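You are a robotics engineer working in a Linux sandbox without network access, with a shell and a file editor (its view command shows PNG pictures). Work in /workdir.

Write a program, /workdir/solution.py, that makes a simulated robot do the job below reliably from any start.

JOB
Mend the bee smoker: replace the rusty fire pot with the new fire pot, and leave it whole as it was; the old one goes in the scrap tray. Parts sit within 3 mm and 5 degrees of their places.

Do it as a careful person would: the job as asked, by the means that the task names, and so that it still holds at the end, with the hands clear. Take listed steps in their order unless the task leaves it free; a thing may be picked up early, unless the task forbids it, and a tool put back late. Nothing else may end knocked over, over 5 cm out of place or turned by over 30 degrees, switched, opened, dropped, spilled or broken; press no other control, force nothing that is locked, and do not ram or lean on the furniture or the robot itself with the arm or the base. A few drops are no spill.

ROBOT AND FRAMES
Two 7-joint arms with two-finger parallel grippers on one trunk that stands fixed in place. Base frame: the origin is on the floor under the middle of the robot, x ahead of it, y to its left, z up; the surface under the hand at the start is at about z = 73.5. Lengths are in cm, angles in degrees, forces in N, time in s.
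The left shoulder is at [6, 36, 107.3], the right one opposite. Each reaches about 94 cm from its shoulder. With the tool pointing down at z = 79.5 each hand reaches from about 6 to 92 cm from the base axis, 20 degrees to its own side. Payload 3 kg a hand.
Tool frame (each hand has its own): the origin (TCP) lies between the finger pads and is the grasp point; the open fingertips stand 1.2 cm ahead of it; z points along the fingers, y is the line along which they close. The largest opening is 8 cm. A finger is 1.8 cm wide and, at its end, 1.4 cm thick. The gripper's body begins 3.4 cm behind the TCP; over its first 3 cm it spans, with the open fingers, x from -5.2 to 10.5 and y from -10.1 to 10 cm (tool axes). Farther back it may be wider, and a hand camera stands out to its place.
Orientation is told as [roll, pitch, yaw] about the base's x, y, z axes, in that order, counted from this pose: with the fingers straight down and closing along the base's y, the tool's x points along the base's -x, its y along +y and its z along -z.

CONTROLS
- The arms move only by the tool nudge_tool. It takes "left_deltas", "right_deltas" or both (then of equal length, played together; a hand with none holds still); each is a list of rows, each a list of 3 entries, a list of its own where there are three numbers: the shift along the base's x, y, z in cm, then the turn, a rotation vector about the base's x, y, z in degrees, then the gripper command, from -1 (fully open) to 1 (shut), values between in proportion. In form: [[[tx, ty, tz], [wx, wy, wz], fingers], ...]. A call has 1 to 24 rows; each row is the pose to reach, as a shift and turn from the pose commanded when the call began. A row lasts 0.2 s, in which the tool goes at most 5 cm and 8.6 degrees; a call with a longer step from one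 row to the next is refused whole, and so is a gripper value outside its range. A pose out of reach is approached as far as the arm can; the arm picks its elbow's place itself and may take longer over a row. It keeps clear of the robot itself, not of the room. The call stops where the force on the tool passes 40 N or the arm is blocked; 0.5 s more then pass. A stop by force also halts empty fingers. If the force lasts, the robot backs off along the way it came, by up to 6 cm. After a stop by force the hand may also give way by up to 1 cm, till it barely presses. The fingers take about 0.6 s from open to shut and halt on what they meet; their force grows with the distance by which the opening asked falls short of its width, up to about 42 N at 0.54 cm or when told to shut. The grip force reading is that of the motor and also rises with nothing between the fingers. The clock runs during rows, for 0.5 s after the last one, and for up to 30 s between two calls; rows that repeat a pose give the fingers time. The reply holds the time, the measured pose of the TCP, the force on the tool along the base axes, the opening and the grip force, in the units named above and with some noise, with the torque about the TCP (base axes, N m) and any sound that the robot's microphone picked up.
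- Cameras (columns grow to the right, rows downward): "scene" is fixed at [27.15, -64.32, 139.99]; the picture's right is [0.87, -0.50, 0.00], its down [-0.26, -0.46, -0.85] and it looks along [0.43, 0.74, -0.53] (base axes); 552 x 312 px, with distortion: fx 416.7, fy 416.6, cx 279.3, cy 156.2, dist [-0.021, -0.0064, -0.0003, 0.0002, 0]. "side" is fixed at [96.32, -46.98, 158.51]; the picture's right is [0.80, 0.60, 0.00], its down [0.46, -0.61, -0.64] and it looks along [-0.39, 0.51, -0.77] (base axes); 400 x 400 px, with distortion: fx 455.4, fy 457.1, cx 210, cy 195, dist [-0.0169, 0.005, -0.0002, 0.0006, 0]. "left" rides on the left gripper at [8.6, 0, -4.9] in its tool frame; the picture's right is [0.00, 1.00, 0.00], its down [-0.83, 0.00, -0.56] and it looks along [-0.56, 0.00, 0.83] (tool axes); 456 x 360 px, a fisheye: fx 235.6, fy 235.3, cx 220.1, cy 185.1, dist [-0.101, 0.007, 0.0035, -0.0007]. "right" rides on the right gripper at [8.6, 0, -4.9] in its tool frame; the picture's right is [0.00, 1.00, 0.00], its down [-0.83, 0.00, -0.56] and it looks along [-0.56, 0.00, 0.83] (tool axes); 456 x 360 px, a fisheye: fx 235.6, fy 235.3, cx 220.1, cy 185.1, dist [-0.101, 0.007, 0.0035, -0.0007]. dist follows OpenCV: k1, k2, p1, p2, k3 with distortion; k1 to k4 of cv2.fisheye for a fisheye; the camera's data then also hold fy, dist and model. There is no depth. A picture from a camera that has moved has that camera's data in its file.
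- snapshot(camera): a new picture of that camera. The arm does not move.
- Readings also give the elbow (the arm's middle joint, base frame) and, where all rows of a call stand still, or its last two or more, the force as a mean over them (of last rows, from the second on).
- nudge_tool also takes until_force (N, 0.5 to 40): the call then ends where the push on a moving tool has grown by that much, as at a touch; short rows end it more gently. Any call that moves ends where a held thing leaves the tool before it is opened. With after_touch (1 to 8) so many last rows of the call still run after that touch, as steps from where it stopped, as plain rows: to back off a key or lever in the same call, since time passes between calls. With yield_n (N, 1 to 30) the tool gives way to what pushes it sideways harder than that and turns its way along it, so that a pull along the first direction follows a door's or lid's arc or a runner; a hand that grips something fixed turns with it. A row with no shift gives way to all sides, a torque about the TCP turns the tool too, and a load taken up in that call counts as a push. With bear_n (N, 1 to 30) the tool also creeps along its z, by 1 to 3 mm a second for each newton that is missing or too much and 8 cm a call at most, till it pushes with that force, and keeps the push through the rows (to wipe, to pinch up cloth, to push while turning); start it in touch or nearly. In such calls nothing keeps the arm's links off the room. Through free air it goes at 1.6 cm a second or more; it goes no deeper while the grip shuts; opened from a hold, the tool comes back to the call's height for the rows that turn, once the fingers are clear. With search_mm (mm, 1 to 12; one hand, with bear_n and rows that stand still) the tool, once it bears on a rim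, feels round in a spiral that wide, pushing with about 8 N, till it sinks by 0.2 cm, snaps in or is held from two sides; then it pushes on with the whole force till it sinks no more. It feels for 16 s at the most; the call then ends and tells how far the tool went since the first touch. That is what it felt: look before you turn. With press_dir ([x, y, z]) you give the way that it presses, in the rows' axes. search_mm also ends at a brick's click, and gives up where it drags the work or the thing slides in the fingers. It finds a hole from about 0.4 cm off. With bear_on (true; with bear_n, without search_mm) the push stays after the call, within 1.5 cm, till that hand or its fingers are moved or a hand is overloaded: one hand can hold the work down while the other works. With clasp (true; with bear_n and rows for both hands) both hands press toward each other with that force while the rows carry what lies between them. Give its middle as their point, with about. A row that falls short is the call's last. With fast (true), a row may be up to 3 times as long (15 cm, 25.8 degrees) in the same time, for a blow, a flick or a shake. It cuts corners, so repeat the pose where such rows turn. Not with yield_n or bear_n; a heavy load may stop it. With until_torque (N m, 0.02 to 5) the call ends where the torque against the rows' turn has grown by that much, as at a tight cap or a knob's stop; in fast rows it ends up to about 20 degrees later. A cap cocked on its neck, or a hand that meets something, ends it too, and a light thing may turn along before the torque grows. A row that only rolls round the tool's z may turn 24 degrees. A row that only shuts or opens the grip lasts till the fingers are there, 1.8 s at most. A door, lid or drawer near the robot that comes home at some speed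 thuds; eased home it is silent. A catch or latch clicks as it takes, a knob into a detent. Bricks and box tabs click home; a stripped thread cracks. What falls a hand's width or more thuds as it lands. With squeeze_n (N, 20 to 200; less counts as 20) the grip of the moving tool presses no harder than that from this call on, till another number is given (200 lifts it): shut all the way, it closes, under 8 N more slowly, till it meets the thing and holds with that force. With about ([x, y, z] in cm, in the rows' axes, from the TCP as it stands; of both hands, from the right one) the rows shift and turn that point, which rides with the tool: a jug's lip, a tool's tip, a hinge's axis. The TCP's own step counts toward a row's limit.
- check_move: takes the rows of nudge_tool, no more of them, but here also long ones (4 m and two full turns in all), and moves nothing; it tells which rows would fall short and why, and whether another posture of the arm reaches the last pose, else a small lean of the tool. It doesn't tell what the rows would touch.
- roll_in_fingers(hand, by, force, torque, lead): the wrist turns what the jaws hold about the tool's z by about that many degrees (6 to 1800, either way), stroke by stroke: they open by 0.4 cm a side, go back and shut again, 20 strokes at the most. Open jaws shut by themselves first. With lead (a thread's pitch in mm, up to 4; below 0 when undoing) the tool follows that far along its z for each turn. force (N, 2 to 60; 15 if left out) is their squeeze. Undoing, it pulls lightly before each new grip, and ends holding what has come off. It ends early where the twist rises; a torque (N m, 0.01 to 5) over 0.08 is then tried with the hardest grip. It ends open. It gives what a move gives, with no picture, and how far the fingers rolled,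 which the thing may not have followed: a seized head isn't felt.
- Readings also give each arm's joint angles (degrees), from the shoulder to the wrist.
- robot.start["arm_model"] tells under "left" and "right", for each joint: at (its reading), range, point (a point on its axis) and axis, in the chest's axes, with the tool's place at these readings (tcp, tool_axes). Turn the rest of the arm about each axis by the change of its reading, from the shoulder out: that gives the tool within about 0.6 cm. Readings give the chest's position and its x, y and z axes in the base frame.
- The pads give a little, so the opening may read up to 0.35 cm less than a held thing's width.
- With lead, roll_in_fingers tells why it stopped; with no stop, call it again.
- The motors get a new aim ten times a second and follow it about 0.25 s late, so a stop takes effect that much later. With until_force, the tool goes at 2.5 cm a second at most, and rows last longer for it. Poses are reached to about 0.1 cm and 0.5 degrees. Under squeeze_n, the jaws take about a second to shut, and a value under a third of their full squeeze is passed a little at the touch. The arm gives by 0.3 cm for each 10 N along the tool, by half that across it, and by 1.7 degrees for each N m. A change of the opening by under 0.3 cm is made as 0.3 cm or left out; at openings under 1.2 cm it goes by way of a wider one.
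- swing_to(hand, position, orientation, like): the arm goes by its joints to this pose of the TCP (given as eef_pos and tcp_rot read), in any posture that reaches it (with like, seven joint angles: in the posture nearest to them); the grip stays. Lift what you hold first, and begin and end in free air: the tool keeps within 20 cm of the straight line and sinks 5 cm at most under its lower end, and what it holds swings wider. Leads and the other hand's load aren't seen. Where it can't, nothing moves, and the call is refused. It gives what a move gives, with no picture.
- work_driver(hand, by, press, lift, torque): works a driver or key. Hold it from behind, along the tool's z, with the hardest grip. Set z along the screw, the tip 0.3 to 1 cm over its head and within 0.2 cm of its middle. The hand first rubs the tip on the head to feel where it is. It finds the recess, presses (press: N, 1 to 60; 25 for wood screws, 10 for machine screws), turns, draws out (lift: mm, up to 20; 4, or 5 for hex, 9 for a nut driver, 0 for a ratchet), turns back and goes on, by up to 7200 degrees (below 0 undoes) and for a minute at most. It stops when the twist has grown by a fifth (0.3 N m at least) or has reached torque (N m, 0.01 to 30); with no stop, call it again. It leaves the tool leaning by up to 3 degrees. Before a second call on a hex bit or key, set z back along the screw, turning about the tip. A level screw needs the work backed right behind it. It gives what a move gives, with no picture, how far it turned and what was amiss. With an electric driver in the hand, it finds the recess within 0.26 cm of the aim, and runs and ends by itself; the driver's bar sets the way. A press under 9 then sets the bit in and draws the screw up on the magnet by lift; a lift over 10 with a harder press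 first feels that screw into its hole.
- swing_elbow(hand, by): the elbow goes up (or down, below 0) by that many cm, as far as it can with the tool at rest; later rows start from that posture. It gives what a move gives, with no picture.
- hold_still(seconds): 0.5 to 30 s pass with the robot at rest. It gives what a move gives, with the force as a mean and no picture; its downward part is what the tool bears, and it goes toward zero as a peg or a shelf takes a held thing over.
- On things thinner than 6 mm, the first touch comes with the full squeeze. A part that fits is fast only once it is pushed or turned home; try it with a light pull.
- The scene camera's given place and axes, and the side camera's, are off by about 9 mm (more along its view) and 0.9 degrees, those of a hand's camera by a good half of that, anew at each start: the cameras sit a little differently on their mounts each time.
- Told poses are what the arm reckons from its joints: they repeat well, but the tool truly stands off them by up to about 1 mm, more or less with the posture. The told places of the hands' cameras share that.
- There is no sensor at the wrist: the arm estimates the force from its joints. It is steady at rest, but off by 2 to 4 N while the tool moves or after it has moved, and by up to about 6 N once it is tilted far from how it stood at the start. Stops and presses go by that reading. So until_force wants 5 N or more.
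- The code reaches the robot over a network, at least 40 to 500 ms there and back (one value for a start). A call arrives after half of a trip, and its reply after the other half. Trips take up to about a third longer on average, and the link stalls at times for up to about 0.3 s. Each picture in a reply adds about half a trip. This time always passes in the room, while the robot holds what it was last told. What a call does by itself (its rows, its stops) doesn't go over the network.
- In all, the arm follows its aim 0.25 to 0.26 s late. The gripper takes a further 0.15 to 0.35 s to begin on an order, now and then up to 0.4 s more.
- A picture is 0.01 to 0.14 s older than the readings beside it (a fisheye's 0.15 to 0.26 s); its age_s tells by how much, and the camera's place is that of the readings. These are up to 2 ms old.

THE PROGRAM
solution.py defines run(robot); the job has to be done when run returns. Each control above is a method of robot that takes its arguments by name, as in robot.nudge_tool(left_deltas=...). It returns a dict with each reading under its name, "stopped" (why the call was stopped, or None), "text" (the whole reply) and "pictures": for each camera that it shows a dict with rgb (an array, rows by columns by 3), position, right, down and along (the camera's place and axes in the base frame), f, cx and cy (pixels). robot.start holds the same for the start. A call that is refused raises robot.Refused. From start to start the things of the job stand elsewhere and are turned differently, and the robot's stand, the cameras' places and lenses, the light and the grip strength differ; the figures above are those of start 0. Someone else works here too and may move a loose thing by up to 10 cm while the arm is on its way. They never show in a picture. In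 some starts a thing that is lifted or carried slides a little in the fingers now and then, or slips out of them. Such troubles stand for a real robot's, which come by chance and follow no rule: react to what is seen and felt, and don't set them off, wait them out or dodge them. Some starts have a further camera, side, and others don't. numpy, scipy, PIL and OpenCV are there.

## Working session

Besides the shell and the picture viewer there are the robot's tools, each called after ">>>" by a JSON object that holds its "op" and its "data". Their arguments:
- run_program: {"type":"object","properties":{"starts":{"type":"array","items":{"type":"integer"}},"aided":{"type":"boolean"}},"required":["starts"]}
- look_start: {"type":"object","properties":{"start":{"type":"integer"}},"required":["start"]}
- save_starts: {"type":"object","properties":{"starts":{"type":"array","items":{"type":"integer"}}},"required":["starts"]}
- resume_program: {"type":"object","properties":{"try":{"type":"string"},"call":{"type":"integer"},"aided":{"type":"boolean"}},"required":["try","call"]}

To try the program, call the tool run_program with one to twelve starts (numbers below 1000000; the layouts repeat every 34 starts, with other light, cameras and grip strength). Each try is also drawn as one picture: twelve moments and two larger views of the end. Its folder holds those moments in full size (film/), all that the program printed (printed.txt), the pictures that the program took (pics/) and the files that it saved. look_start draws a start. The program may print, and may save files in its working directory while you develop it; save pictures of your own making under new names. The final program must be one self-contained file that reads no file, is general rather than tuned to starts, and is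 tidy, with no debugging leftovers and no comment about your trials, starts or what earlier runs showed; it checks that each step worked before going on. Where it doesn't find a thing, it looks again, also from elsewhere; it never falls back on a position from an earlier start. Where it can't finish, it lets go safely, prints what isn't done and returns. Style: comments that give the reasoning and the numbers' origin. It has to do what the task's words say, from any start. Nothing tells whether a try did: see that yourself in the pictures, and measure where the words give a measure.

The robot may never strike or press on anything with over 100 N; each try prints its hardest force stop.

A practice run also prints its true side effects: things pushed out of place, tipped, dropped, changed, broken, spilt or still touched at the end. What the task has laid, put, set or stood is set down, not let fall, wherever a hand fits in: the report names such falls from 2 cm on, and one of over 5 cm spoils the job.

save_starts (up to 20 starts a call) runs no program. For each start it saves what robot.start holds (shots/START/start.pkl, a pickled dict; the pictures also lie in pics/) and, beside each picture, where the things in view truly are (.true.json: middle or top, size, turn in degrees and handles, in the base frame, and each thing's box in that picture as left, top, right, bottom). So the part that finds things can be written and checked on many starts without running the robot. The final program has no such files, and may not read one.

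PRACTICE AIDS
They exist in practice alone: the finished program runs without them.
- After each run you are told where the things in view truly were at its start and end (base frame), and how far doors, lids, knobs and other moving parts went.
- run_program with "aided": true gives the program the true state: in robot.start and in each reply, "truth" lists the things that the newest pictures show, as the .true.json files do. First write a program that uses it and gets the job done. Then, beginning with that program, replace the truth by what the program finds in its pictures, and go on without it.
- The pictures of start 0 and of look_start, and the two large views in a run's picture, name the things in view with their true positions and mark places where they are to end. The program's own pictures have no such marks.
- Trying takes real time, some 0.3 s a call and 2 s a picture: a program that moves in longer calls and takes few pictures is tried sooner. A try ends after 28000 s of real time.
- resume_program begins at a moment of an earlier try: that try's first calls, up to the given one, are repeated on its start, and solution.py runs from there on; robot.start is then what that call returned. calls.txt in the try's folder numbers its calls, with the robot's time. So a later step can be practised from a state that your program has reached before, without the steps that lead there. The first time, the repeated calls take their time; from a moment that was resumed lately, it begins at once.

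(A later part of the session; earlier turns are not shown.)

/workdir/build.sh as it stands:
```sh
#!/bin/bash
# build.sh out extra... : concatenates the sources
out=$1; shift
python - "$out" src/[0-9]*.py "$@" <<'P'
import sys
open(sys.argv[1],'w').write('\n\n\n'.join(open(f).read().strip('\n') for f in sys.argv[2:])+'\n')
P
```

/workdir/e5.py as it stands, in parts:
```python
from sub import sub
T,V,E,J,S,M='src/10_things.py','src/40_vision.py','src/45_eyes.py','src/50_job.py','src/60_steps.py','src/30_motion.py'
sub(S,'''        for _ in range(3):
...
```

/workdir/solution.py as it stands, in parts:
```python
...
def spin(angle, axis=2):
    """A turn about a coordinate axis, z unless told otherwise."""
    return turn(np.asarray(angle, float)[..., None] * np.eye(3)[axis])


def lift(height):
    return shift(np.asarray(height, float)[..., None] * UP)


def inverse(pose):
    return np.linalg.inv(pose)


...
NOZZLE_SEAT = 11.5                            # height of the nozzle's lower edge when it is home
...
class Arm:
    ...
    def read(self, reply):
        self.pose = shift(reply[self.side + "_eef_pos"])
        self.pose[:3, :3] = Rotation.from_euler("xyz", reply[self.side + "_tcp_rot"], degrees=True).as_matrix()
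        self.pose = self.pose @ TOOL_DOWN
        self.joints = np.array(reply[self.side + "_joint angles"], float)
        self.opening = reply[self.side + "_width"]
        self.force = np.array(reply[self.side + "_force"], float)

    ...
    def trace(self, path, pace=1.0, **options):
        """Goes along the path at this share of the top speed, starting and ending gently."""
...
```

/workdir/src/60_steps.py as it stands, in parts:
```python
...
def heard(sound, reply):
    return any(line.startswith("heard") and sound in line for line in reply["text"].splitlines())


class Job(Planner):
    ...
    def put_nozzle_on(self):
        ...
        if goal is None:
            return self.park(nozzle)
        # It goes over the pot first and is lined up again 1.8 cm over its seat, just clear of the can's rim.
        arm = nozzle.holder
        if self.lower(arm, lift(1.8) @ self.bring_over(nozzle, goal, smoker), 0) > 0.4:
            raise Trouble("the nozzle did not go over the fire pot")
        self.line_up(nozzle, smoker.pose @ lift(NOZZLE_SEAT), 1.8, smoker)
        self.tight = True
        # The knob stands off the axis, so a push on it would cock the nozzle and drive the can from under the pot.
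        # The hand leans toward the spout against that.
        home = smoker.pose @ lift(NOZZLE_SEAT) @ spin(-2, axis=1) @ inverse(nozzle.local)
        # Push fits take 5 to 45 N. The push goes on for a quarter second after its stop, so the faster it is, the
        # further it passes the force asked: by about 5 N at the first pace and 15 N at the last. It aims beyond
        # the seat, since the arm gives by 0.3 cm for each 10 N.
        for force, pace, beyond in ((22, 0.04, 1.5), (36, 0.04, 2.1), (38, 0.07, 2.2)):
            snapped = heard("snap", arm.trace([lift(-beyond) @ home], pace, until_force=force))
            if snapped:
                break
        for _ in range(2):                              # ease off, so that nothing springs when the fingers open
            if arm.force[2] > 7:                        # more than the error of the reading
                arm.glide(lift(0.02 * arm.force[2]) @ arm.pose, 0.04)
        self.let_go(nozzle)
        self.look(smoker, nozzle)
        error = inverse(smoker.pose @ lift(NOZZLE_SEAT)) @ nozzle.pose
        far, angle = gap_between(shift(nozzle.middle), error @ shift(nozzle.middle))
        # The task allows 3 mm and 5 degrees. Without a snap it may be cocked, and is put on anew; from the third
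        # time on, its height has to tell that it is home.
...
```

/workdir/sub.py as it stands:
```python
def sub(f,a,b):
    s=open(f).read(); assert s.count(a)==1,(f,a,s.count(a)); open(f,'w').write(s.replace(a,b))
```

```bash
cd /workdir && cat src/50_job.py; cat dbg.py; cat k31.py k33.py chk.py
```

```text
# ---------------------------------------------------------------- getting about and looking

class Scout(Scene):
    """Moves the hands through free air, and finds the things with their cameras."""

    def __init__(self, robot):
        super().__init__()
        self.robot = robot
        self.arms = [Arm(robot, side, self.listen) for side in ("left", "right")]
        self.last_seen = {}

    def listen(self, reply):
        """Takes in the readings of each reply, and notices when a hand has lost what it held."""
        for arm in self.arms:
            arm.read(reply)
        for arm in self.arms:
            thing = self.load_of(arm)
            told = f"{arm.side} hand): the held thing left" in reply["text"]
            if thing and (told or arm.opening < arm.grasp.width / 2):
                self.lose(thing)
                raise Trouble(f"the {thing.name} slipped out of the fingers")

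    def lose(self, thing):
        self.last_seen[thing], thing.placed = thing.centre, False
        thing.put(NOWHERE)

    def other(self, arm):
        return self.arms[arm is self.arms[0]]

    def load_of(self, arm):
        return next((t for t in self.things if t.holder is arm), None)

    def room(self, arm=None, near=(), without=()):
        things = [t for t in self.things if t not in without and (arm is None or t.holder is not arm)]
        return Room(things, None if arm is None else self.other(arm), near)

    def travel(self, arm, goal):
        path = find_way(arm, goal, self.room(arm), self.load_of(arm))
        if path is None:
            raise Trouble(f"no clear way for the {arm.side} hand")
        reply = arm.trace(path, 0.9 if self.load_of(arm) is None else 0.5)
        if reply["stopped"] or gap_between(arm.pose, goal)[0] > 1.5:
            raise Trouble(f"the {arm.side} hand was stopped on its way")

    def point_camera(self, arm, places, cost, target):
        """Brings the camera, upright and facing the target, to the best of these places. False if none will do."""
        along = unit(target - places)
        right = unit(np.cross(UP, along))
        cameras = shift(places)
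        cameras[:, :3, :3] = np.stack([right, np.cross(along, right), along], -1)
        stations = cameras @ inverse(arm.mount)
        cost = cost + 3 * rate(arm, stations[None], self.room(arm), FULL_OPENING)[0]
        for best in np.argsort(cost)[:4]:
            if np.isfinite(cost[best]) and find_way(arm, stations[best], self.room(arm)) is not None:
                arm.fingers = -1
                if gap_between(arm.pose, stations[best])[0] > 3:
                    self.travel(arm, stations[best])
                return True
        return False

    def view_from(self, arm, target, side=0, distance=32, slope=55):
        """Brings the camera about that far from the target, so many degrees round from the arm's own side."""
        d_side, d_distance, d_slope = combinations([-40, -20, 0, 20, 40], [0, 6, 12], [-12, 0, 12, 22])
        angle = bearing(arm.chain.shoulder - target) + arm.chain.inward * side + d_side
        offset = (spin(angle) @ spin(-slope - d_slope, axis=1))[:, :3, 0] * (distance + d_distance)[:, None]
        cost = (d_side / 40) ** 2 + (d_distance / 12) ** 2 + (d_slope / 20) ** 2
        return self.point_camera(arm, target + offset, cost, target)

    def stand_by(self, arm, work=BENCH_MIDDLE):
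        """Draws an empty hand back to its own side, well away from the work, with the bench in sight."""
        x, y, z = combinations([38, 46], [46, 54, 62], [110, 116])
        places = np.stack([x, -arm.chain.inward * y, z], -1)
        cost, target = 2 * want(np.abs(places[:, 1] - work[1]), 50) + (y + z) / 100, (work + BENCH_MIDDLE) / 2 + 8 * UP
        if not self.point_camera(arm, places, cost, target):
            arm.unwind()
            if not self.point_camera(arm, places, cost, target):
                raise Trouble(f"no free place for the {arm.side} hand")

    def shoot(self, arm):
        return View(self.robot.snapshot(camera=arm.side)["pictures"][arm.side], arm, self.arms)

    def look(self, *wanted):
        """Measures these things anew and checks that the others are still there. Says whether one has shifted."""
        views = [self.shoot(arm) for arm in self.arms]
        before = [t.pose for t in wanted]
        for thing in [*wanted, *[t for t in self.things if t not in wanted and not t.held]]:
            if thing.lost or thing.fast:
                continue
            if not self.measure(views, thing) if thing in wanted else self.gone(views, thing):
                if not thing.held:
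                    self.lose(thing)
                raise Trouble(f"the {thing.name} is not where it was")
        return any(max(np.array(gap_between(a, t.pose)) / (1.5, 12)) > 1 for a, t in zip(before, wanted))

    def views_round(self, target, attempt=0):
        """Pictures of a place from two sides: by the nearer empty hand first, and otherwise at each further attempt."""
        free = [arm for arm in self.arms if not self.load_of(arm)]
        arm = sorted(free, key=lambda a: norm(a.chain.shoulder - target))[attempt % len(free)]
        if self.other(arm) in free:
            self.stand_by(self.other(arm), target)
        return [self.shoot(arm) for side in (-50, 40) if self.view_from(arm, target, side, 34, 55 - 8 * (attempt // 2))]

    def find(self, thing):
        """Searches the bench for a thing. A guess counts only once two pictures from nearby bear it out;
        less proof will do for a thing that turns out to be just where it was."""
        views, tried = [self.shoot(arm) for arm in self.arms], []
        last = self.last_seen.get(thing, BENCH_MIDDLE)
        spots = [last, *(BENCH_MIDDLE + box((-12, 16), (-26, 26), [0]))]
        while spots:
            likely = self.locate(views, thing).merit > 0.7 and sum(norm(thing.centre - s) < 8 for s in tried) < 3
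            if not likely:
                thing.put(NOWHERE)
            spot = thing.centre if likely else spots.pop(0)
            new = self.views_round(np.array([*spot[:2], min(spot[2], BENCH + 12)]),
                                   sum(norm(spot - s) < 8 for s in tried))
            if new and self.locate(new, thing, spot, 20).merit + 0.15 * (norm(thing.centre - last) < 0.7) > 0.8:
                return
            views, tried = views[-4:] + new, tried + [spot]
            thing.put(NOWHERE)
        if thing is not self.leaflet:                   # that is only in the way, and the job can do without it
            raise Hopeless(f"the {thing.name} is nowhere on the bench")
        self.things.remove(thing)

    def survey(self):
        """Finds everything, and with it how the two cameras sit on their mounts."""
        views = [self.shoot(arm) for arm in self.arms]
        for arm in self.arms:
            self.stand_by(arm)
            views.append(self.shoot(arm))
        spots = list(BENCH_MIDDLE + box([0], (-20, 20, 0), [12]))
        while self.locate(views, self.smoker).colour < 0.25:        # the cameras are too far off yet to go by edges
            self.smoker.put(NOWHERE)
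            if not spots:
                raise Hopeless("the smoker is nowhere on the bench")
            views = views[-2:] + self.views_round(spots.pop())
        # Three very different views of the smoker by each hand tell its pose apart from the cameras' errors.
        for arm in self.arms:
            self.stand_by(self.other(arm), self.smoker.centre)
            for station in ((-45, 30, 55), (35, 28, 70), (0, 30, 40)):
                if self.view_from(arm, place_of(self.smoker.pose) + 14 * UP, *station):
                    views.append(self.shoot(arm))
        doubts = {self.smoker: SLID, **{arm: MOUNTED for arm in self.arms}}
        align(views, doubts, self.things, 1.5)
        for thing in (self.leaflet, self.tray, self.new_pot):
            if self.locate(views, thing, standing=True).merit > 0.75:
                doubts[thing] = SLID
            else:
                thing.put(NOWHERE)
        align(views, doubts, self.things, 0.4)
        self.map_bench(views)


# ---------------------------------------------------------------- choosing grasps and places

def rocking(angle):
    """The nozzle tipped toward its spout, about that side of its lower edge, in the smoker's frame."""
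    hinge = shift([-3.6, 0, NOZZLE_SEAT])
    return hinge @ spin(-np.asarray(angle, float), axis=1) @ inverse(hinge) @ lift(NOZZLE_SEAT)


def grasp_cost(arm, poses):
    """An upright tool with the camera high up and the last joint near its middle sees and holds best."""
    return (((180 - tilt_of(poses)) / 60) ** 2 + want((poses @ arm.mount)[..., 2, 3] - poses[..., 2, 3] + 3, 6)
            + ((arm.chain.to_polar(poses)[..., 5] - 45 * arm.chain.inward) / 300) ** 2)


class Planner(Scout):
    def surroundings(self, thing, pose):
        """The things next to a thing in this pose, and how far it has to go straight up to be clear of them."""
        own = apply(pose, thing.skin)
        outline, beside, top = cKDTree(own[:, :2]), [], BENCH + 1
        for other in self.things:
            skin = apply(other.pose, other.skin)
            gap = outline.query(skin[:, :2], distance_upper_bound=7)[0]
            if other is not thing and not other.lost and gap.min() < 7:
                beside.append(other)
                top = skin[gap < (7 if other is self.tray else 1.5), 2].max(initial=top)
        return beside, max(top + 1.2 - own[:, 2].min(), 1.5)

    def free_spots(self, thing):
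        """A few roomy places on the bare bench, with a short and open way to them. They lie well in from its edge,
        as what falls can tumble 30 cm, and in reach of both arms, unless the nozzle's own hand can put it back."""
        spots = box(np.arange(42, 88, 3), np.arange(-48, 49, 3), [BENCH])
        taken, here = self.footprints(thing), thing.centre[:2]
        gap, edge = taken.query(spots[:, :2])[0], self.not_bench.query(spots[:, :2])[0]
        on_the_way = taken.query(np.linspace(here, spots[:, :2], 6)[3:])[0].min(0)
        arms = [thing.holder] if thing is self.nozzle and thing.held else self.arms
        reach = np.max([norm((spots - arm.chain.shoulder)[:, :2]) for arm in arms], 0)
        cost = (3 * want(gap, 18) + 3 * want(edge, 34) + want(on_the_way, 6) / 2 + np.maximum(reach - 75, 0) / 20
                + (norm(spots[:, :2] - here) + norm(spots - place_of(self.smoker.pose))) / 80)
        cost[(gap < 7) | (edge < 8)] = np.inf
        chosen = []
        while len(chosen) < 6 and np.isfinite(cost).any():
            chosen.append(spots[np.argmin(cost)])
            cost[norm(spots - chosen[-1]) < 9] = np.inf
        if not chosen:
            raise Hopeless("there is no free place on the bench")
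        return shift(np.array(chosen))

    def better_lies(self, thing):
        """Poses at the free spots from which a fallen thing could be stood up: as it lies, but turned about."""
        spots, kept = self.free_spots(thing), (thing.pose, thing.holder, thing.fast, thing.flat)
        turned = spin(np.arange(90, 271, 45) - bearing(thing.pose[:3, 2])) @ shift(-thing.centre) @ thing.pose
        good = []
        for pose in (spots[:, None] @ lift(-apply(turned, thing.skin)[..., 2].min(-1)) @ turned).reshape(-1, 4, 4):
            thing.put(pose)
            if len(good) < 12 and self.plan_pick(thing, thing.grasps.lying, spots[:2], True)[0]:
                good.append(pose)
        thing.put(*kept)
        return np.array(good)

    def drop_costs(self, arm, thing, grasps, places, turns):
        """Weighs each of these grasps at each of the places, turned in these ways about the thing's axis.
        Gives the costs (places x grasps x turns) and the thing's poses (places x turns)."""
        goals, costs = places[:, None] @ spin(turns), []
        for rank, goal in enumerate(goals):
            beside, clear = self.surroundings(thing, goal[0])
            tools = (goal @ grasps.pose[:, None]).reshape(-1, 4, 4)
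            cost = rate(arm, np.stack([lift(clear + 1) @ tools, tools]), self.room(None, beside, [thing]),
                        grasps.opening)[0]
            costs.append((cost + grasp_cost(arm, tools) + rank / 10).reshape(len(grasps.pose), -1))
        return np.array(costs), goals

    def plan_drop(self, thing, places, free_turn):
        """The best pose at one of the places for a thing as it is held, or None."""
        arm = thing.holder
        costs, goals = self.drop_costs(arm, thing, arm.grasp._replace(pose=inverse(thing.local)[None]), places,
                                       np.arange(0, 360 if free_turn else 1, 15))
        roll = arm.chain.to_polar(goals @ inverse(thing.local))[..., 5] - arm.chain.to_polar(arm.pose)[5]
        costs = (costs[:, 0] + np.abs(roll) / 300).ravel()
        return goals.reshape(-1, 4, 4)[np.argmin(costs)] if np.isfinite(costs.min()) else None

    def plan_pick(self, thing, grasps, places, free_turn):
        """The arm and the grasp that suit both where the thing is and one of the places where it is to go."""
        beside, clear = self.surroundings(thing, thing.pose)
        room = self.room(None, [thing, *beside], [thing] if grasps.inset else [])
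        tools, best = thing.pose @ grasps.pose, (np.inf, None, None)
        for arm in self.arms:
            cost = rate(arm, np.stack([lift(max(clear, HOVER)) @ tools, tools]), room, grasps.opening)[0]
            cost += grasp_cost(arm, tools) + (tools[:, 2, 1] / 0.3) ** 2        # fingers that close level
            short = np.argsort(cost)[:min(40, np.isfinite(cost).sum())]
            if len(short):
                total = cost[short] + self.drop_costs(arm, thing, grasps._replace(pose=grasps.pose[short]), places,
                                                      np.arange(0, 360 if free_turn else 1, 30))[0].min((0, 2))
                if total.min() < best[0]:
                    best = (total.min(), arm, grasps._replace(pose=grasps.pose[short[np.argmin(total)]]))
        return best[1:]

    def plan_pull(self):
        """The arm and the grasp for the knob, and a pose (in the smoker's frame) in which the other hand holds
        the bellows down with its shut fingers, clear of the first."""
        body, knob = self.smoker.pose, self.nozzle.grasps.standing
        grasps = across(KNOB, (0, 12, 25, 40, 52, 64))
        pulls = np.stack([self.nozzle.pose @ grasps, lift(HOVER) @ self.nozzle.pose @ grasps,
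                          body @ rocking(12) @ grasps])
        x, y, heading, lean, roll = combinations([7.3, 8.3], [0, -1.6, 1.6], np.arange(-120, 121, 15),
                                                 [25, 40, 55, 68], np.arange(0, 360, 45))
        presses = spin(heading) @ spin(lean, axis=1) @ spin(roll) @ TOOL_DOWN
        presses = shift(np.stack([x, y, BELLOWS_TOP + 0.6 + 0 * x], -1)) @ presses @ lift(-0.6)
        above = np.stack([lift(1.2) @ body @ presses, lift(HOVER) @ body @ presses])
        whole = [self.smoker, self.nozzle] + [t for t in self.things if t.holder is self.smoker]
        room = self.room(None, whole)
        best = (np.inf, None, None, None)
        for puller in self.arms:
            holder = self.other(puller)
            pull_cost, pull_track = rate(puller, pulls[:2], room, knob.opening)
            rock_cost, rock_track = rate(puller, pulls[2:], self.room(None, whole, [self.nozzle]), knob.width)
            # Fingers that close along the smoker's x grip the knob so that it can't swing while it is rocked.
            pull_cost = (np.maximum(pull_cost, rock_cost) + grasp_cost(puller, pulls[0]) / 2
                         + want(np.abs(grasps[:, 0, 1]), 0.7))
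            pull_balls, pull_radii = puller.chain.balls(np.concatenate([pull_track, rock_track]), knob.opening)
            press_cost, press_track = rate(holder, above, room, 0.0)
            press_cost += (x - 7.3) * 0.3 + np.abs(y) * 0.15 + (lean / 100) ** 2 + want(
                (above[0] @ holder.mount)[:, 2, 3] - above[0, :, 2, 3] + 6, 8)
            press_balls, press_radii = holder.chain.balls(press_track[0], 0.0)
            for k in np.argsort(pull_cost):
                rest = np.flatnonzero(pull_cost[k] + press_cost < best[0])
                for use in (press_radii > 3, slice(None)):      # the big balls first, as they rule out most pairs
                    gap = gap_of_balls(pull_balls[:, k, None][:, :, use], pull_radii[use],
                                       press_balls[rest][:, use], press_radii[use]).min(0, initial=np.inf)
                    total = pull_cost[k] + press_cost[rest] + 3 * want(gap - 1.5, 4.5)
                    keep = np.argsort(np.where(gap > 2.4, total, np.inf))[:min(40, (gap > 2.4).sum())]
                    rest, total = rest[keep], total[keep]
                if len(rest) and total[0] < best[0]:
                    best = (total[0], puller, knob._replace(pose=grasps[k]), presses[rest[0]])
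        return best[1:]




# ---------------------------------------------------------------- development only
import pickle,time,traceback
NAMES={'smoker':'bee smoker','nozzle':'smoker nozzle','rusty fire pot':'rusty fire pot','new fire pot':'new fire pot','scrap tray':'scrap tray','leaflet':'smoker leaflet'}
MID={'smoker':[3.59,0,6.4],'nozzle':[-0.44,0,6],'rusty fire pot':[0,0,7.25],'new fire pot':[0,0,7.25],'scrap tray':[0,0,1.5]}
LOG=[]; TR={}; ST={'n':0,'t':0,'tag':'start','job':None,'tr':[]}
import builtins
LF=open('log.txt','w')
def print(*a):
    builtins.print(*a,file=LF,flush=True)
    if str(a[0]).startswith(('Stopped','END')): builtins.print(*a)
    if str(a[0]).startswith('Trouble'): ST['tr'].append(str(a[1]).replace('the ','').replace(' out of fingers','').replace('fire ',''))
np.set_printoptions(suppress=True,precision=2,linewidth=200)
class Spy:
    def __init__(s,r): s.r=r; s.start=r.start; s.Refused=r.Refused
    def __getattr__(s,k):
        def f(**kw):
            o=getattr(s.r,k)(**kw); ST['n']+=1; ST['t']=o.get('clock',ST['t'])
            h=[l for l in o['text'].split('\n') if 'heard' in l]
            if h or (o['stopped'] and ('until_force' not in kw or 'as much as' not in o['stopped'])): print('      call',ST['n'],'t',ST['t'],(o['stopped'] or '')[:90],h)
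            if ST.get('verbose') and 'until_force' in kw: print('      uf',o['text'][:900].replace('\n',' | '))
            if kw.get('until_force',0)>20:
                side='left' if 'left_deltas' in kw else 'right'; print('      push',kw['until_force'],'z',o[side+'_eef_pos'][2],o[side+'_force'],bool(o['stopped']))
            if ST['tag']=='put_nozzle_on' and k=='nudge_tool' and 'until_force' not in kw and ST.get('pushed',-9)>ST['n']-3: side='left' if 'left_deltas' in kw else 'right'; print('      after',o[side+'_eef_pos'][2],o[side+'_force'],o[side+'_width'])
            if kw.get('until_force',0)>20: ST['pushed']=ST['n']
            note(o); return o
        return f
def note(o):
    j=ST['job']
    if not o.get('pictures'): return
    tr={t['name']:t for t in o.get('truth') or []}; TR.update({k:(v,ST['n']) for k,v in tr.items()})
    for c,p in o['pictures'].items():
        if c in('left','right'):
            LOG.append(dict(tag=ST['tag'],n=ST['n'],cam=c,pic=p,truth=tr,arms={a.side:dict(pose=a.pose,joints=a.joints,opening=a.opening,mount=a.mount) for a in j.arms},
               things={t.name:(t.pose,t.holder.side if t.held else None) for t in j.things},
               state={t.name:(t.local,t.holder and (t.holder.side if t.held else t.holder.name),t.fast,t.flat,t.placed) for t in j.things}))
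def compare(things,tag,always=False):
    for t in things:
        d,n=TR.get(NAMES[t.name],(None,0))
        if d is None or t.name not in MID or t.lost or (ST['n']-n>2 and not always): continue
        e=np.array(d['centre'])-apply(t.pose,np.array([MID[t.name]]))[0]
        yw=0 if 'pot' in t.name or d['tilt']>30 else wrap(d['yaw']-bearing(t.pose[:3,0]))
        if 'tray' in t.name: yw=wrap(2*yw)/2
        if norm(e)>0.25 or abs(yw)>2 or abs(d['tilt']-tilt_of(t.pose))>1.8: print('      OFF',tag,'view',len(LOG)-1,t.name,'held' if t.held else '',e.round(2),'yaw',round(yw,1),'tilt',d['tilt'],'believed',round(tilt_of(t.pose),1))
def wrapm(cls,name,pre=None,post=None):
    f=getattr(cls,name)
    def g(s,*a,**k):
        if pre: pre(s,*a,**k)
        r=f(s,*a,**k)
        if post: post(s,r,*a,**k)
        return r
    setattr(cls,name,g)
def head(name):
    def pre(s,*a,**k):
        ST['tag']=name; print(f"{name} {a[0].name if a else ''} [call {ST['n']} t {ST['t']:.0f} view {len(LOG)}]")
        if name!='survey':
            pickle.dump(dict(n=ST['n'],mounts={x.side:x.mount for x in s.arms},fingers={x.side:x.fingers for x in s.arms},not_bench=s.not_bench,taken_at=s.taken_at,tight=s.tight,last_seen={t.name:v for t,v in s.last_seen.items()},
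               state={t.name:(t.local,t.holder and (t.holder.side if t.held else t.holder.name),t.fast,t.flat,t.placed) for t in s.things}),open(f"state_{ST['n']}.pkl",'wb'))
    return pre
for n in('survey','take_nozzle_off','scrap_old_pot','fit_new_pot','put_nozzle_on','park','regroup','find'): wrapm(Job,n,head(n))
wrapm(Job,'survey',post=lambda s,r:(compare([s.smoker,s.tray,s.new_pot],'survey',True),print('   lost:',[t.name for t in s.things if t.lost]) if any(t.lost for t in s.things) else 0))
wrapm(Job,'look',post=lambda s,r,*a:compare(a,'look'))
wrapm(Job,'find',post=lambda s,r,t,*a:(print('   found',t.name,t.centre,'tilt',round(tilt_of(t.pose))),compare([t],'find')))
wrapm(Job,'locate',post=lambda s,r,v,t,*a,**k:print(f'      locate {t.name} {r.merit:.2f} share {r.share:.2f} col {r.colour:.2f} n {r.seen:.0f}',t.centre.round(1),round(tilt_of(t.pose))) if ST['tag']=='find' or r.merit<0.8 else 0)
wrapm(Job,'plan_pick',post=lambda s,r,t,*a:print('   pick',t.name,r[0] and r[0].side,r[0] and (round(180-tilt_of(r[1].pose)),r[1].width)) if not ST.get('quiet') else 0)
wrapm(Job,'better_lies',pre=lambda s,t:ST.update(quiet=1),post=lambda s,r,t:(ST.update(quiet=0),print('   lies',len(r))))
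wrapm(Arm,'set_fingers',post=lambda s,r,o:print('   shut',s.opening) if o==0 and s.opening<2 else 0)
wrapm(Arm,'unwind',pre=lambda s:print('   UNWIND',s.side))
wrapm(Job,'lower',post=lambda s,r,*a:print('   lower',round(r,2)) if abs(r)>0.25 else 0)
wrapm(Job,'fit_new_pot',post=lambda s,r:print('   pot off',place_of(s.new_pot.local)[:2],s.new_pot.placed))
wrapm(Job,'put_nozzle_on',post=lambda s,r:print('   nozzle off',place_of(inverse(s.smoker.pose@lift(NOZZLE_SEAT))@s.nozzle.pose),rotvec_between(s.smoker.pose,s.nozzle.pose),s.nozzle.placed))
_init=Job.__init__
def init(s,robot):
    _init(s,robot); ST['job']=s; note(robot.start)
Job.__init__=init
_run=run
def run(robot):
    t0=time.process_time()
    try: _run(Spy(robot))
    finally:
        v=''
        if all(k in TR for k in('bee smoker','smoker nozzle')):
            s,n=TR['bee smoker'][0],TR['smoker nozzle'][0]
            B=shift(s['centre'])@spin(s['yaw'])@shift(-np.array(MID['smoker']))
            v=f"nozzle {(apply(inverse(B),np.array([n['centre']]))[0]-MID['nozzle']-NOZZLE_SEAT*UP).round(2)} yaw {wrap(n['yaw']-s['yaw'])} tilt {n['tilt']}"
        print('END',v,'cpu',round(time.process_time()-t0),ST['tr'][:6])
        pickle.dump((robot.start['arm_model'],LOG),open('views.pkl','wb'))
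exec(open('off.py').read())
np.set_printoptions(suppress=True,precision=2,linewidth=200)
R=runs('050')
def off(tr):
    s,p=tr.get('bee smoker'),tr.get('new fire pot')
    if s is None or p is None: return None
    B=shift(s['centre'])@spin(s['yaw'])@shift([-3.59,0,-6.4])
    return apply(inverse(B),np.array([p['centre']]))[0][:2]
for r in R:
    M,L=load(r)
    idx=[i for i,l in enumerate(L) if l['tag']=='fit_new_pot']
    if not idx: continue
    i=idx[-1]
    tr={**L[i-1]['truth'],**L[i]['truth']}
    later=[off({**L[k-1]['truth'],**L[k]['truth']}) for k in range(i+2,len(L),2)]
    later=[x for x in later if x is not None]
    log=[l for l in open('runs/'+r+'/log.txt') if 'pot off' in l] if not r.endswith('.pkl') else []
    print(r[-12:],off(tr),'later',later[-1] if later else None,log[-1].strip() if log else '')
print(tr['new fire pot'])
exec(open('off.py').read())
R=runs('050')
rows=[];start=[]
def fr(s): return shift(s['centre'])@spin(s['yaw'])@shift([-3.59,0,-6.4])
def rel(s,p): return apply(inverse(fr(s)),np.array([p['centre']]))[0]
for r in R:
    try: M,L=load(r)
    except Exception as e: continue
    t0=first_truth(L,('start','survey'))
    if 'smoker nozzle' in t0 and 'bee smoker' in t0: start.append(rel(t0['bee smoker'],t0['smoker nozzle']))
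    ks=[k for k in range(2,len(L)-2) if L[k]['tag']=='put_nozzle_on' and L[k]['cam']=='right' and L[k]['state']['nozzle'][1] in('left','right') and not L[k+2]['state']['nozzle'][1] in('left','right') and L[k+2]['tag']=='put_nozzle_on']
    if not ks: continue
    k=ks[-1]
    a={**L[k-1]['truth'],**L[k]['truth']}; b={**L[k+1]['truth'],**L[k+2]['truth']}
    if not all(n in t for t in(a,b) for n in('bee smoker','smoker nozzle','new fire pot')): continue
    n0=rel(a['bee smoker'],a['smoker nozzle']); n1=rel(b['bee smoker'],b['smoker nozzle'])
    if n0[2]>20: continue
    ds=rel(a['bee smoker'],b['bee smoker'])-[3.59,0,6.4]
    dp=rel(b['bee smoker'],b['new fire pot'])-rel(a['bee smoker'],a['new fire pot'])
    side=L[k]['state']['nozzle'][1]; T=L[k]['arms'][side]['pose']; Tl=inverse(fr(a['bee smoker']))@T
    log=open('runs/'+r+'/log.txt').read().split('put_nozzle_on')[-1]
    import re
    m=re.search(r'nozzle off \[([^\]]*)\]',log); mo=[float(x) for x in m.group(1).split()] if m else [np.nan]*3
    push=re.findall(r'push (\d+)',log)
    rows.append([*n0[:2],*n1[:2],*ds[:2],*dp[:2],*mo[:2]])
    print(r[-12:],side[0],'hover',n0[:2],'tilt',a['smoker nozzle']['tilt'],'end',n1[:2],'smoker moved',ds[:2],'pot rel',dp[:2],'toolz',Tl[:3,2],'tooly',Tl[:2,1],push[-1] if push else '')
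rows=np.array(rows); print(np.nanmean(rows,0)); print(np.nanstd(rows,0)); print('start',np.mean(start,0),np.std(start,0), t0['smoker nozzle'])
print(np.corrcoef(rows[:,[0,1,4,5,6,7]].T))
import sys,numpy as np
# start: smoker x y yaw | pot x y z | nozzle x y z yaw | rusty x y z | tray x y | smoker at start x y yaw
for l in sys.stdin:
    if not l.strip(): continue
    v=list(map(float,l.replace('|',' ').split())); s=int(v[0])
    sx,sy,sa,px,py,pz,nx,ny,nz,na,rx,ry,rz,tx,ty,ox,oy,oa=v[1:]
    u=np.array([np.cos(np.radians(sa)),np.sin(np.radians(sa))]); S=np.array([sx,sy])
    print(s,'pot off %.2f z %.1f'%(np.linalg.norm([px,py]-(S-3.59*u)),pz),'| nozzle off %.2f z %.1f yaw %+d'%(np.linalg.norm([nx,ny]-(S-4.0*u)),nz,na-sa),'| rusty from tray middle %.1f z %.1f'%(np.hypot(rx-tx,ry-ty),rz),'| smoker moved %.1f cm %+d deg'%(np.hypot(sx-ox,sy-oy),sa-oa))
```

```bash
cd /workdir && export OMP_NUM_THREADS=1 OPENBLAS_NUM_THREADS=1 && python - <<'P'
exec(open('sub.py').read())
sub('src/60_steps.py','''        # The knob stands off the axis, so a push on it would cock the nozzle and drive the can from under the pot.
        # The hand leans toward the spout against that.
        home = smoker.pose @ lift(NOZZLE_SEAT) @ spin(-2, axis=1) @ inverse(nozzle.local)
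''','')
sub('src/60_steps.py','''            snapped = heard("snap", arm.trace([lift(-beyond) @ home], pace, until_force=force))
''','''            # The knob stands off the axis, so a push on it would cock the nozzle and drive the can from under the
            # pot. The hand leans toward the spout against that, by about what wrist and pads give under the push.
            home = smoker.pose @ lift(NOZZLE_SEAT) @ spin(-force / 28, axis=1) @ inverse(nozzle.local)
            snapped = heard("snap", arm.trace([lift(-beyond) @ home], pace, until_force=force))
''')
sub('src/60_steps.py','''        for _ in range(2):                              # ease off''','''        for _ in range(3):                              # ease off''')
P
./build.sh solution.py dbg.py && python lint.py solution.py | head; sed -n 176,200p src/60_steps.py
```

```text
unused import traceback
line 1656 171
line 1657 125
line 1664 135
line 1672 169
line 1675 164
line 1676 250
line 1686 169
line 1688 140
line 1696 230
        if self.lower(arm, lift(1.8) @ self.bring_over(nozzle, goal, smoker), 0) > 0.4:
            raise Trouble("the nozzle did not go over the fire pot")
        self.line_up(nozzle, smoker.pose @ lift(NOZZLE_SEAT), 1.8, smoker)
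        self.tight = True
        # Push fits take 5 to 45 N. The push goes on for a quarter second after its stop, so the faster it is, the
        # further it passes the force asked: by about 5 N at the first pace and 15 N at the last. It aims beyond
        # the seat, since the arm gives by 0.3 cm for each 10 N.
        for force, pace, beyond in ((22, 0.04, 1.5), (36, 0.04, 2.1), (38, 0.07, 2.2)):
            # The knob stands off the axis, so a push on it would cock the nozzle and drive the can from under the
            # pot. The hand leans toward the spout against that, by about what wrist and pads give under the push.
            home = smoker.pose @ lift(NOZZLE_SEAT) @ spin(-force / 28, axis=1) @ inverse(nozzle.local)
            snapped = heard("snap", arm.trace([lift(-beyond) @ home], pace, until_force=force))
            if snapped:
                break
        for _ in range(3):                              # ease off, so that nothing springs when the fingers open
            if arm.force[2] > 7:                        # more than the error of the reading
                arm.glide(lift(0.02 * arm.force[2]) @ arm.pose, 0.04)
        self.let_go(nozzle)
        self.look(smoker, nozzle)
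        error = inverse(smoker.pose @ lift(NOZZLE_SEAT)) @ nozzle.pose
        far, angle = gap_between(shift(nozzle.middle), error @ shift(nozzle.middle))
        # The task allows 3 mm and 5 degrees. Without a snap it may be cocked, and is put on anew; from the third
        # time on, its height has to tell that it is home.
        nozzle.placed = far < 0.28 and angle < 5 and (snapped or self.misfits[nozzle] >= 2 and error[2, 3] < 0.12)
        self.misfits[nozzle] += not nozzle.placed
```

>>> {"op": "run_program", "data": {"starts": [146,115,127,153,110,119,131,138,106,149,104,121], "aided": true}}

```text
start 146: the program ran to its end; ended at 277 s after 110 calls; force stops 0; side effects: none; picture: runs/051_start146/film.png
truly, at the start (base frame, cm): bee smoker middle [72.8, -2.5, 79.9], turned -68.0 degrees; new fire pot middle [77.3, -23.3, 80.7], turned -106.0 degrees; smoker nozzle middle [71.3, 1.3, 91.0], turned -68.0 degrees; porch scrap top [65.0, 18.6, 73.9], turned -101.0 degrees; scrap tray middle [65.0, 18.6, 75.0], turned -101.0 degrees
truly, at the end (base frame, cm): bee smoker middle [72.7, -1.8, 79.9], turned -67.0 degrees; new fire pot middle [71.2, 1.5, 81.2], turned -92.0 degrees; smoker nozzle middle [71.1, 2.0, 91.0], turned -66.0 degrees; rusty fire pot middle [65.0, 18.6, 81.2], turned -56.0 degrees; porch scrap top [65.0, 18.6, 73.9], turned -101.0 degrees; scrap tray middle [65.0, 18.6, 75.0], turned -101.0 degrees
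END nozzle [-0.09  0.01  0.  ] yaw 1.0 tilt 1 cpu 46 []

start 115: the program ran to its end; ended at 299 s after 142 calls; force stops 0; side effects: none; picture: runs/051_start115/film.png
truly, at the start (base frame, cm): bee smoker middle [74.9, -15.1, 79.9], turned -162.0 degrees; new fire pot middle [58.6, -24.2, 80.7], turned -57.0 degrees; smoker nozzle middle [78.7, -13.9, 91.0], turned -162.0 degrees; porch scrap top [71.7, 13.7, 73.9], turned -94.0 degrees; scrap tray middle [71.7, 13.7, 75.0], turned -94.0 degrees
truly, at the end (base frame, cm): bee smoker middle [75.6, -15.2, 79.9], turned -160.0 degrees; new fire pot middle [78.8, -13.9, 81.2], turned -60.0 degrees; smoker nozzle middle [79.4, -13.8, 91.0], turned -159.0 degrees; rusty fire pot middle [71.7, 13.6, 81.2], turned -153.0 degrees; porch scrap top [71.7, 13.7, 73.9], turned -94.0 degrees
END nozzle [-0.02 -0.02  0.  ] yaw 1.0 tilt 1 cpu 54 ['nozzle has been moved']

start 127: the program ran to its end; ended at 339 s after 134 calls; force stops 0; side effects: none; picture: runs/051_start127/film.png
truly, at the start (base frame, cm): bee smoker middle [80.3, -15.8, 79.9], turned -124.0 degrees; new fire pot middle [56.3, -33.8, 80.7], turned -157.0 degrees; smoker nozzle middle [82.5, -12.4, 91.0], turned -124.0 degrees; porch scrap top [59.0, 2.4, 73.9], turned -65.0 degrees
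truly, at the end (base frame, cm): bee smoker middle [79.9, -14.9, 79.9], turned -123.0 degrees; new fire pot middle [81.8, -12.0, 81.2], turned -139.0 degrees; smoker nozzle middle [82.1, -11.5, 91.0], turned -123.0 degrees; rusty fire pot middle [58.9, 2.3, 81.2], turned -106.0 degrees; porch scrap top [59.0, 2.4, 73.9], turned -65.0 degrees
END nozzle [-0.02 -0.01  0.  ] yaw 0.0 tilt 0 cpu 52 ['new pot slipped']

start 153: the program ran to its end; ended at 236 s after 115 calls; force stops 0; side effects: none; picture: runs/051_start153/film.png
truly, at the start (base frame, cm): bee smoker middle [65.9, -4.0, 79.9], turned -115.0 degrees; new fire pot middle [51.4, -16.4, 80.7], turned -40.0 degrees; smoker nozzle middle [67.6, -0.3, 91.0], turned -115.0 degrees; porch scrap top [61.3, 23.9, 73.9], turned -90.0 degrees; scrap tray middle [61.3, 23.9, 75.0], turned -90.0 degrees
truly, at the end (base frame, cm): bee smoker middle [66.5, -2.8, 79.9], turned -116.0 degrees; new fire pot middle [68.1, 0.4, 81.2], turned -43.0 degrees; smoker nozzle middle [68.3, 0.8, 91.0], turned -116.0 degrees; rusty fire pot middle [61.3, 23.9, 81.2], turned -105.0 degrees; porch scrap top [61.3, 23.9, 73.9], turned -90.0 degrees; scrap tray middle [61.3, 23.9, 75.0], turned -90.0 degrees
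END nozzle [0.01 0.04 0.  ] yaw 0.0 tilt 0 cpu 45 []

start 110: the program ran to its end; ended at 301 s after 138 calls; force stops 0; side effects: none; picture: runs/051_start110/film.png
truly, at the start (base frame, cm): bee smoker middle [79.6, -4.7, 79.9], turned -72.0 degrees; new fire pot middle [63.5, -23.0, 80.7], turned -141.0 degrees; smoker nozzle middle [78.4, -0.9, 91.0], turned -72.0 degrees; porch scrap top [71.3, 20.7, 73.9], turned -106.0 degrees; scrap tray middle [71.3, 20.7, 75.0], turned -106.0 degrees
truly, at the end (base frame, cm): bee smoker middle [79.6, -4.6, 79.9], turned -73.0 degrees; new fire pot middle [78.4, -1.2, 81.2], turned -123.0 degrees; smoker nozzle middle [78.4, -0.7, 91.0], turned -72.0 degrees; rusty fire pot middle [71.3, 20.8, 81.2], turned -61.0 degrees; porch scrap top [71.3, 20.7, 73.9], turned -106.0 degrees
END nozzle [-0.05 -0.01  0.  ] yaw 1.0 tilt 0 cpu 65 ['nozzle slipped']

start 119: the program ran to its end; ended at 349 s after 143 calls; force stops 0; side effects: none; picture: runs/051_start119/film.png
truly, at the start (base frame, cm): bee smoker middle [65.9, -4.0, 79.9], turned -115.0 degrees; new fire pot middle [51.4, -16.4, 80.7], turned -40.0 degrees; smoker nozzle middle [67.6, -0.3, 91.0], turned -115.0 degrees; porch scrap top [61.3, 23.9, 73.9], turned -90.0 degrees; scrap tray middle [61.3, 23.9, 75.0], turned -90.0 degrees
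truly, at the end (base frame, cm): bee smoker middle [66.2, -2.9, 79.9], turned -116.0 degrees; new fire pot middle [67.7, 0.2, 81.2], turned -31.0 degrees; smoker nozzle middle [68.0, 0.7, 91.0], turned -114.0 degrees; rusty fire pot middle [61.2, 23.8, 81.2], turned -90.0 degrees; porch scrap top [61.3, 23.9, 73.9], turned -90.0 degrees; scrap tray middle [61.3, 23.9, 75.0], turned -90.0 degrees
END nozzle [0.01 0.04 0.  ] yaw 2.0 tilt 0 cpu 66 ['nozzle has been moved', 'nozzle slipped']

start 131: the program ran to its end; ended at 247 s after 113 calls; force stops 0; side effects: none; picture: runs/051_start131/film.png
truly, at the start (base frame, cm): bee smoker middle [50.1, -12.3, 79.9], turned -45.0 degrees; new fire pot middle [71.4, -15.3, 80.7], turned -24.0 degrees; smoker nozzle middle [47.2, -9.4, 91.0], turned -45.0 degrees; porch scrap top [65.2, 11.2, 73.9], turned -66.0 degrees; scrap tray middle [65.2, 11.2, 75.0], turned -66.0 degrees; smoker leaflet middle [90.3, 5.8, 86.8], turned -84.0 degrees
truly, at the end (base frame, cm): bee smoker middle [49.5, -11.4, 79.9], turned -45.0 degrees; new fire pot middle [47.0, -8.9, 81.2], turned -3.0 degrees; smoker nozzle middle [46.7, -8.5, 91.0], turned -44.0 degrees; rusty fire pot middle [65.2, 11.1, 81.2], turned -36.0 degrees; porch scrap top [65.2, 11.2, 73.9], turned -66.0 degrees
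END nozzle [-0.    0.07  0.  ] yaw 1.0 tilt 0 cpu 49 []

start 138: the program ran to its end; ended at 298 s after 144 calls; force stops 0; side effects: none; picture: runs/051_start138/film.png
truly, at the start (base frame, cm): bee smoker middle [74.3, -12.8, 79.9], turned -70.0 degrees; new fire pot middle [58.8, -28.9, 80.7], turned 64.0 degrees; smoker nozzle middle [72.9, -9.0, 91.0], turned -70.0 degrees; porch scrap top [55.2, -2.2, 73.9], turned -77.0 degrees; scrap tray middle [55.2, -2.2, 75.0], turned -77.0 degrees
truly, at the end (base frame, cm): bee smoker middle [73.8, -11.8, 79.9], turned -70.0 degrees; new fire pot middle [72.7, -8.5, 81.2], turned 85.0 degrees; smoker nozzle middle [72.4, -8.0, 91.0], turned -69.0 degrees; rusty fire pot middle [55.2, -2.3, 81.2], turned -63.0 degrees; porch scrap top [55.2, -2.2, 73.9], turned -77.0 degrees
END nozzle [-0.02 -0.02  0.  ] yaw 1.0 tilt 0 cpu 62 ['nozzle met something before it stood', 'rusty pot slipped']

start 106: the program ran to its end; ended at 264 s after 118 calls; force stops 0; side effects: none; picture: runs/051_start106/film.png
truly, at the start (base frame, cm): bee smoker middle [74.7, -0.5, 79.9], turned -147.0 degrees; new fire pot middle [48.6, 2.7, 80.7], turned 48.0 degrees; smoker nozzle middle [78.1, 1.7, 91.0], turned -147.0 degrees; porch scrap top [53.7, 23.6, 73.9], turned -120.0 degrees; scrap tray middle [53.7, 23.6, 75.0], turned -120.0 degrees
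truly, at the end (base frame, cm): bee smoker middle [75.1, 0.0, 79.9], turned -149.0 degrees; new fire pot middle [78.1, 1.8, 81.2], turned 9.0 degrees; smoker nozzle middle [78.5, 2.1, 91.0], turned -147.0 degrees; rusty fire pot middle [53.7, 23.6, 81.2], turned -136.0 degrees; porch scrap top [53.7, 23.6, 73.9], turned -120.0 degrees; scrap tray middle [53.7, 23.6, 75.0], turned -120.0 degrees
END nozzle [ 0.03 -0.05  0.  ] yaw 2.0 tilt 0 cpu 47 []

start 149: the program ran to its end; ended at 361 s after 166 calls; force stops 0; side effects: none; picture: runs/051_start149/film.png
truly, at the start (base frame, cm): bee smoker middle [74.9, -15.1, 79.9], turned -162.0 degrees; new fire pot middle [58.6, -24.2, 80.7], turned -57.0 degrees; smoker nozzle middle [78.7, -13.9, 91.0], turned -162.0 degrees; porch scrap top [71.7, 13.7, 73.9], turned -94.0 degrees
truly, at the end (base frame, cm): bee smoker middle [76.4, -14.8, 79.9], turned -159.0 degrees; new fire pot middle [79.6, -13.4, 81.2], turned -55.0 degrees; smoker nozzle middle [80.2, -13.3, 91.1], turned -159.0 degrees; rusty fire pot middle [71.7, 13.6, 81.2], turned -144.0 degrees; porch scrap top [71.7, 13.7, 73.9], turned -94.0 degrees
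END nozzle [-0.06 -0.04  0.1 ] yaw 0.0 tilt 1 cpu 69 ['rusty pot slipped', 'rusty pot slipped', 'nozzle has been moved']

start 104: the program ran to its end; ended at 258 s after 121 calls; force stops 0; side effects: none; picture: runs/051_start104/film.png
truly, at the start (base frame, cm): bee smoker middle [74.3, -12.8, 79.9], turned -70.0 degrees; new fire pot middle [58.8, -28.9, 80.7], turned 64.0 degrees; smoker nozzle middle [72.9, -9.0, 91.0], turned -70.0 degrees; porch scrap top [55.2, -2.2, 73.9], turned -77.0 degrees; scrap tray middle [55.2, -2.2, 75.0], turned -77.0 degrees
truly, at the end (base frame, cm): bee smoker middle [74.1, -12.3, 79.9], turned -70.0 degrees; new fire pot middle [72.9, -8.9, 81.2], turned 72.0 degrees; smoker nozzle middle [72.7, -8.5, 91.0], turned -70.0 degrees; rusty fire pot middle [55.3, -2.4, 81.2], turned -63.0 degrees; porch scrap top [55.2, -2.2, 73.9], turned -77.0 degrees
END nozzle [-0.02 -0.02  0.  ] yaw 0.0 tilt 0 cpu 50 ['nozzle has been moved']

start 121: the program ran to its end; ended at 282 s after 133 calls; force stops 0; side effects: none; picture: runs/051_start121/film.png
truly, at the start (base frame, cm): bee smoker middle [69.6, -11.0, 79.9], turned -89.0 degrees; new fire pot middle [66.7, -32.9, 80.7], turned -101.0 degrees; smoker nozzle middle [69.5, -7.0, 91.0], turned -89.0 degrees; porch scrap top [75.4, 13.1, 73.9], turned -64.0 degrees; scrap tray middle [75.4, 13.1, 75.0], turned -64.0 degrees
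truly, at the end (base frame, cm): bee smoker middle [69.5, -10.7, 79.9], turned -90.0 degrees; new fire pot middle [69.6, -7.1, 81.2], turned -70.0 degrees; smoker nozzle middle [69.4, -6.6, 91.0], turned -89.0 degrees; rusty fire pot middle [75.5, 13.0, 81.2], turned -79.0 degrees; porch scrap top [75.4, 13.1, 73.9], turned -64.0 degrees
END nozzle [-0.07 -0.1   0.  ] yaw 1.0 tilt 0 cpu 54 ['new pot slipped']
```

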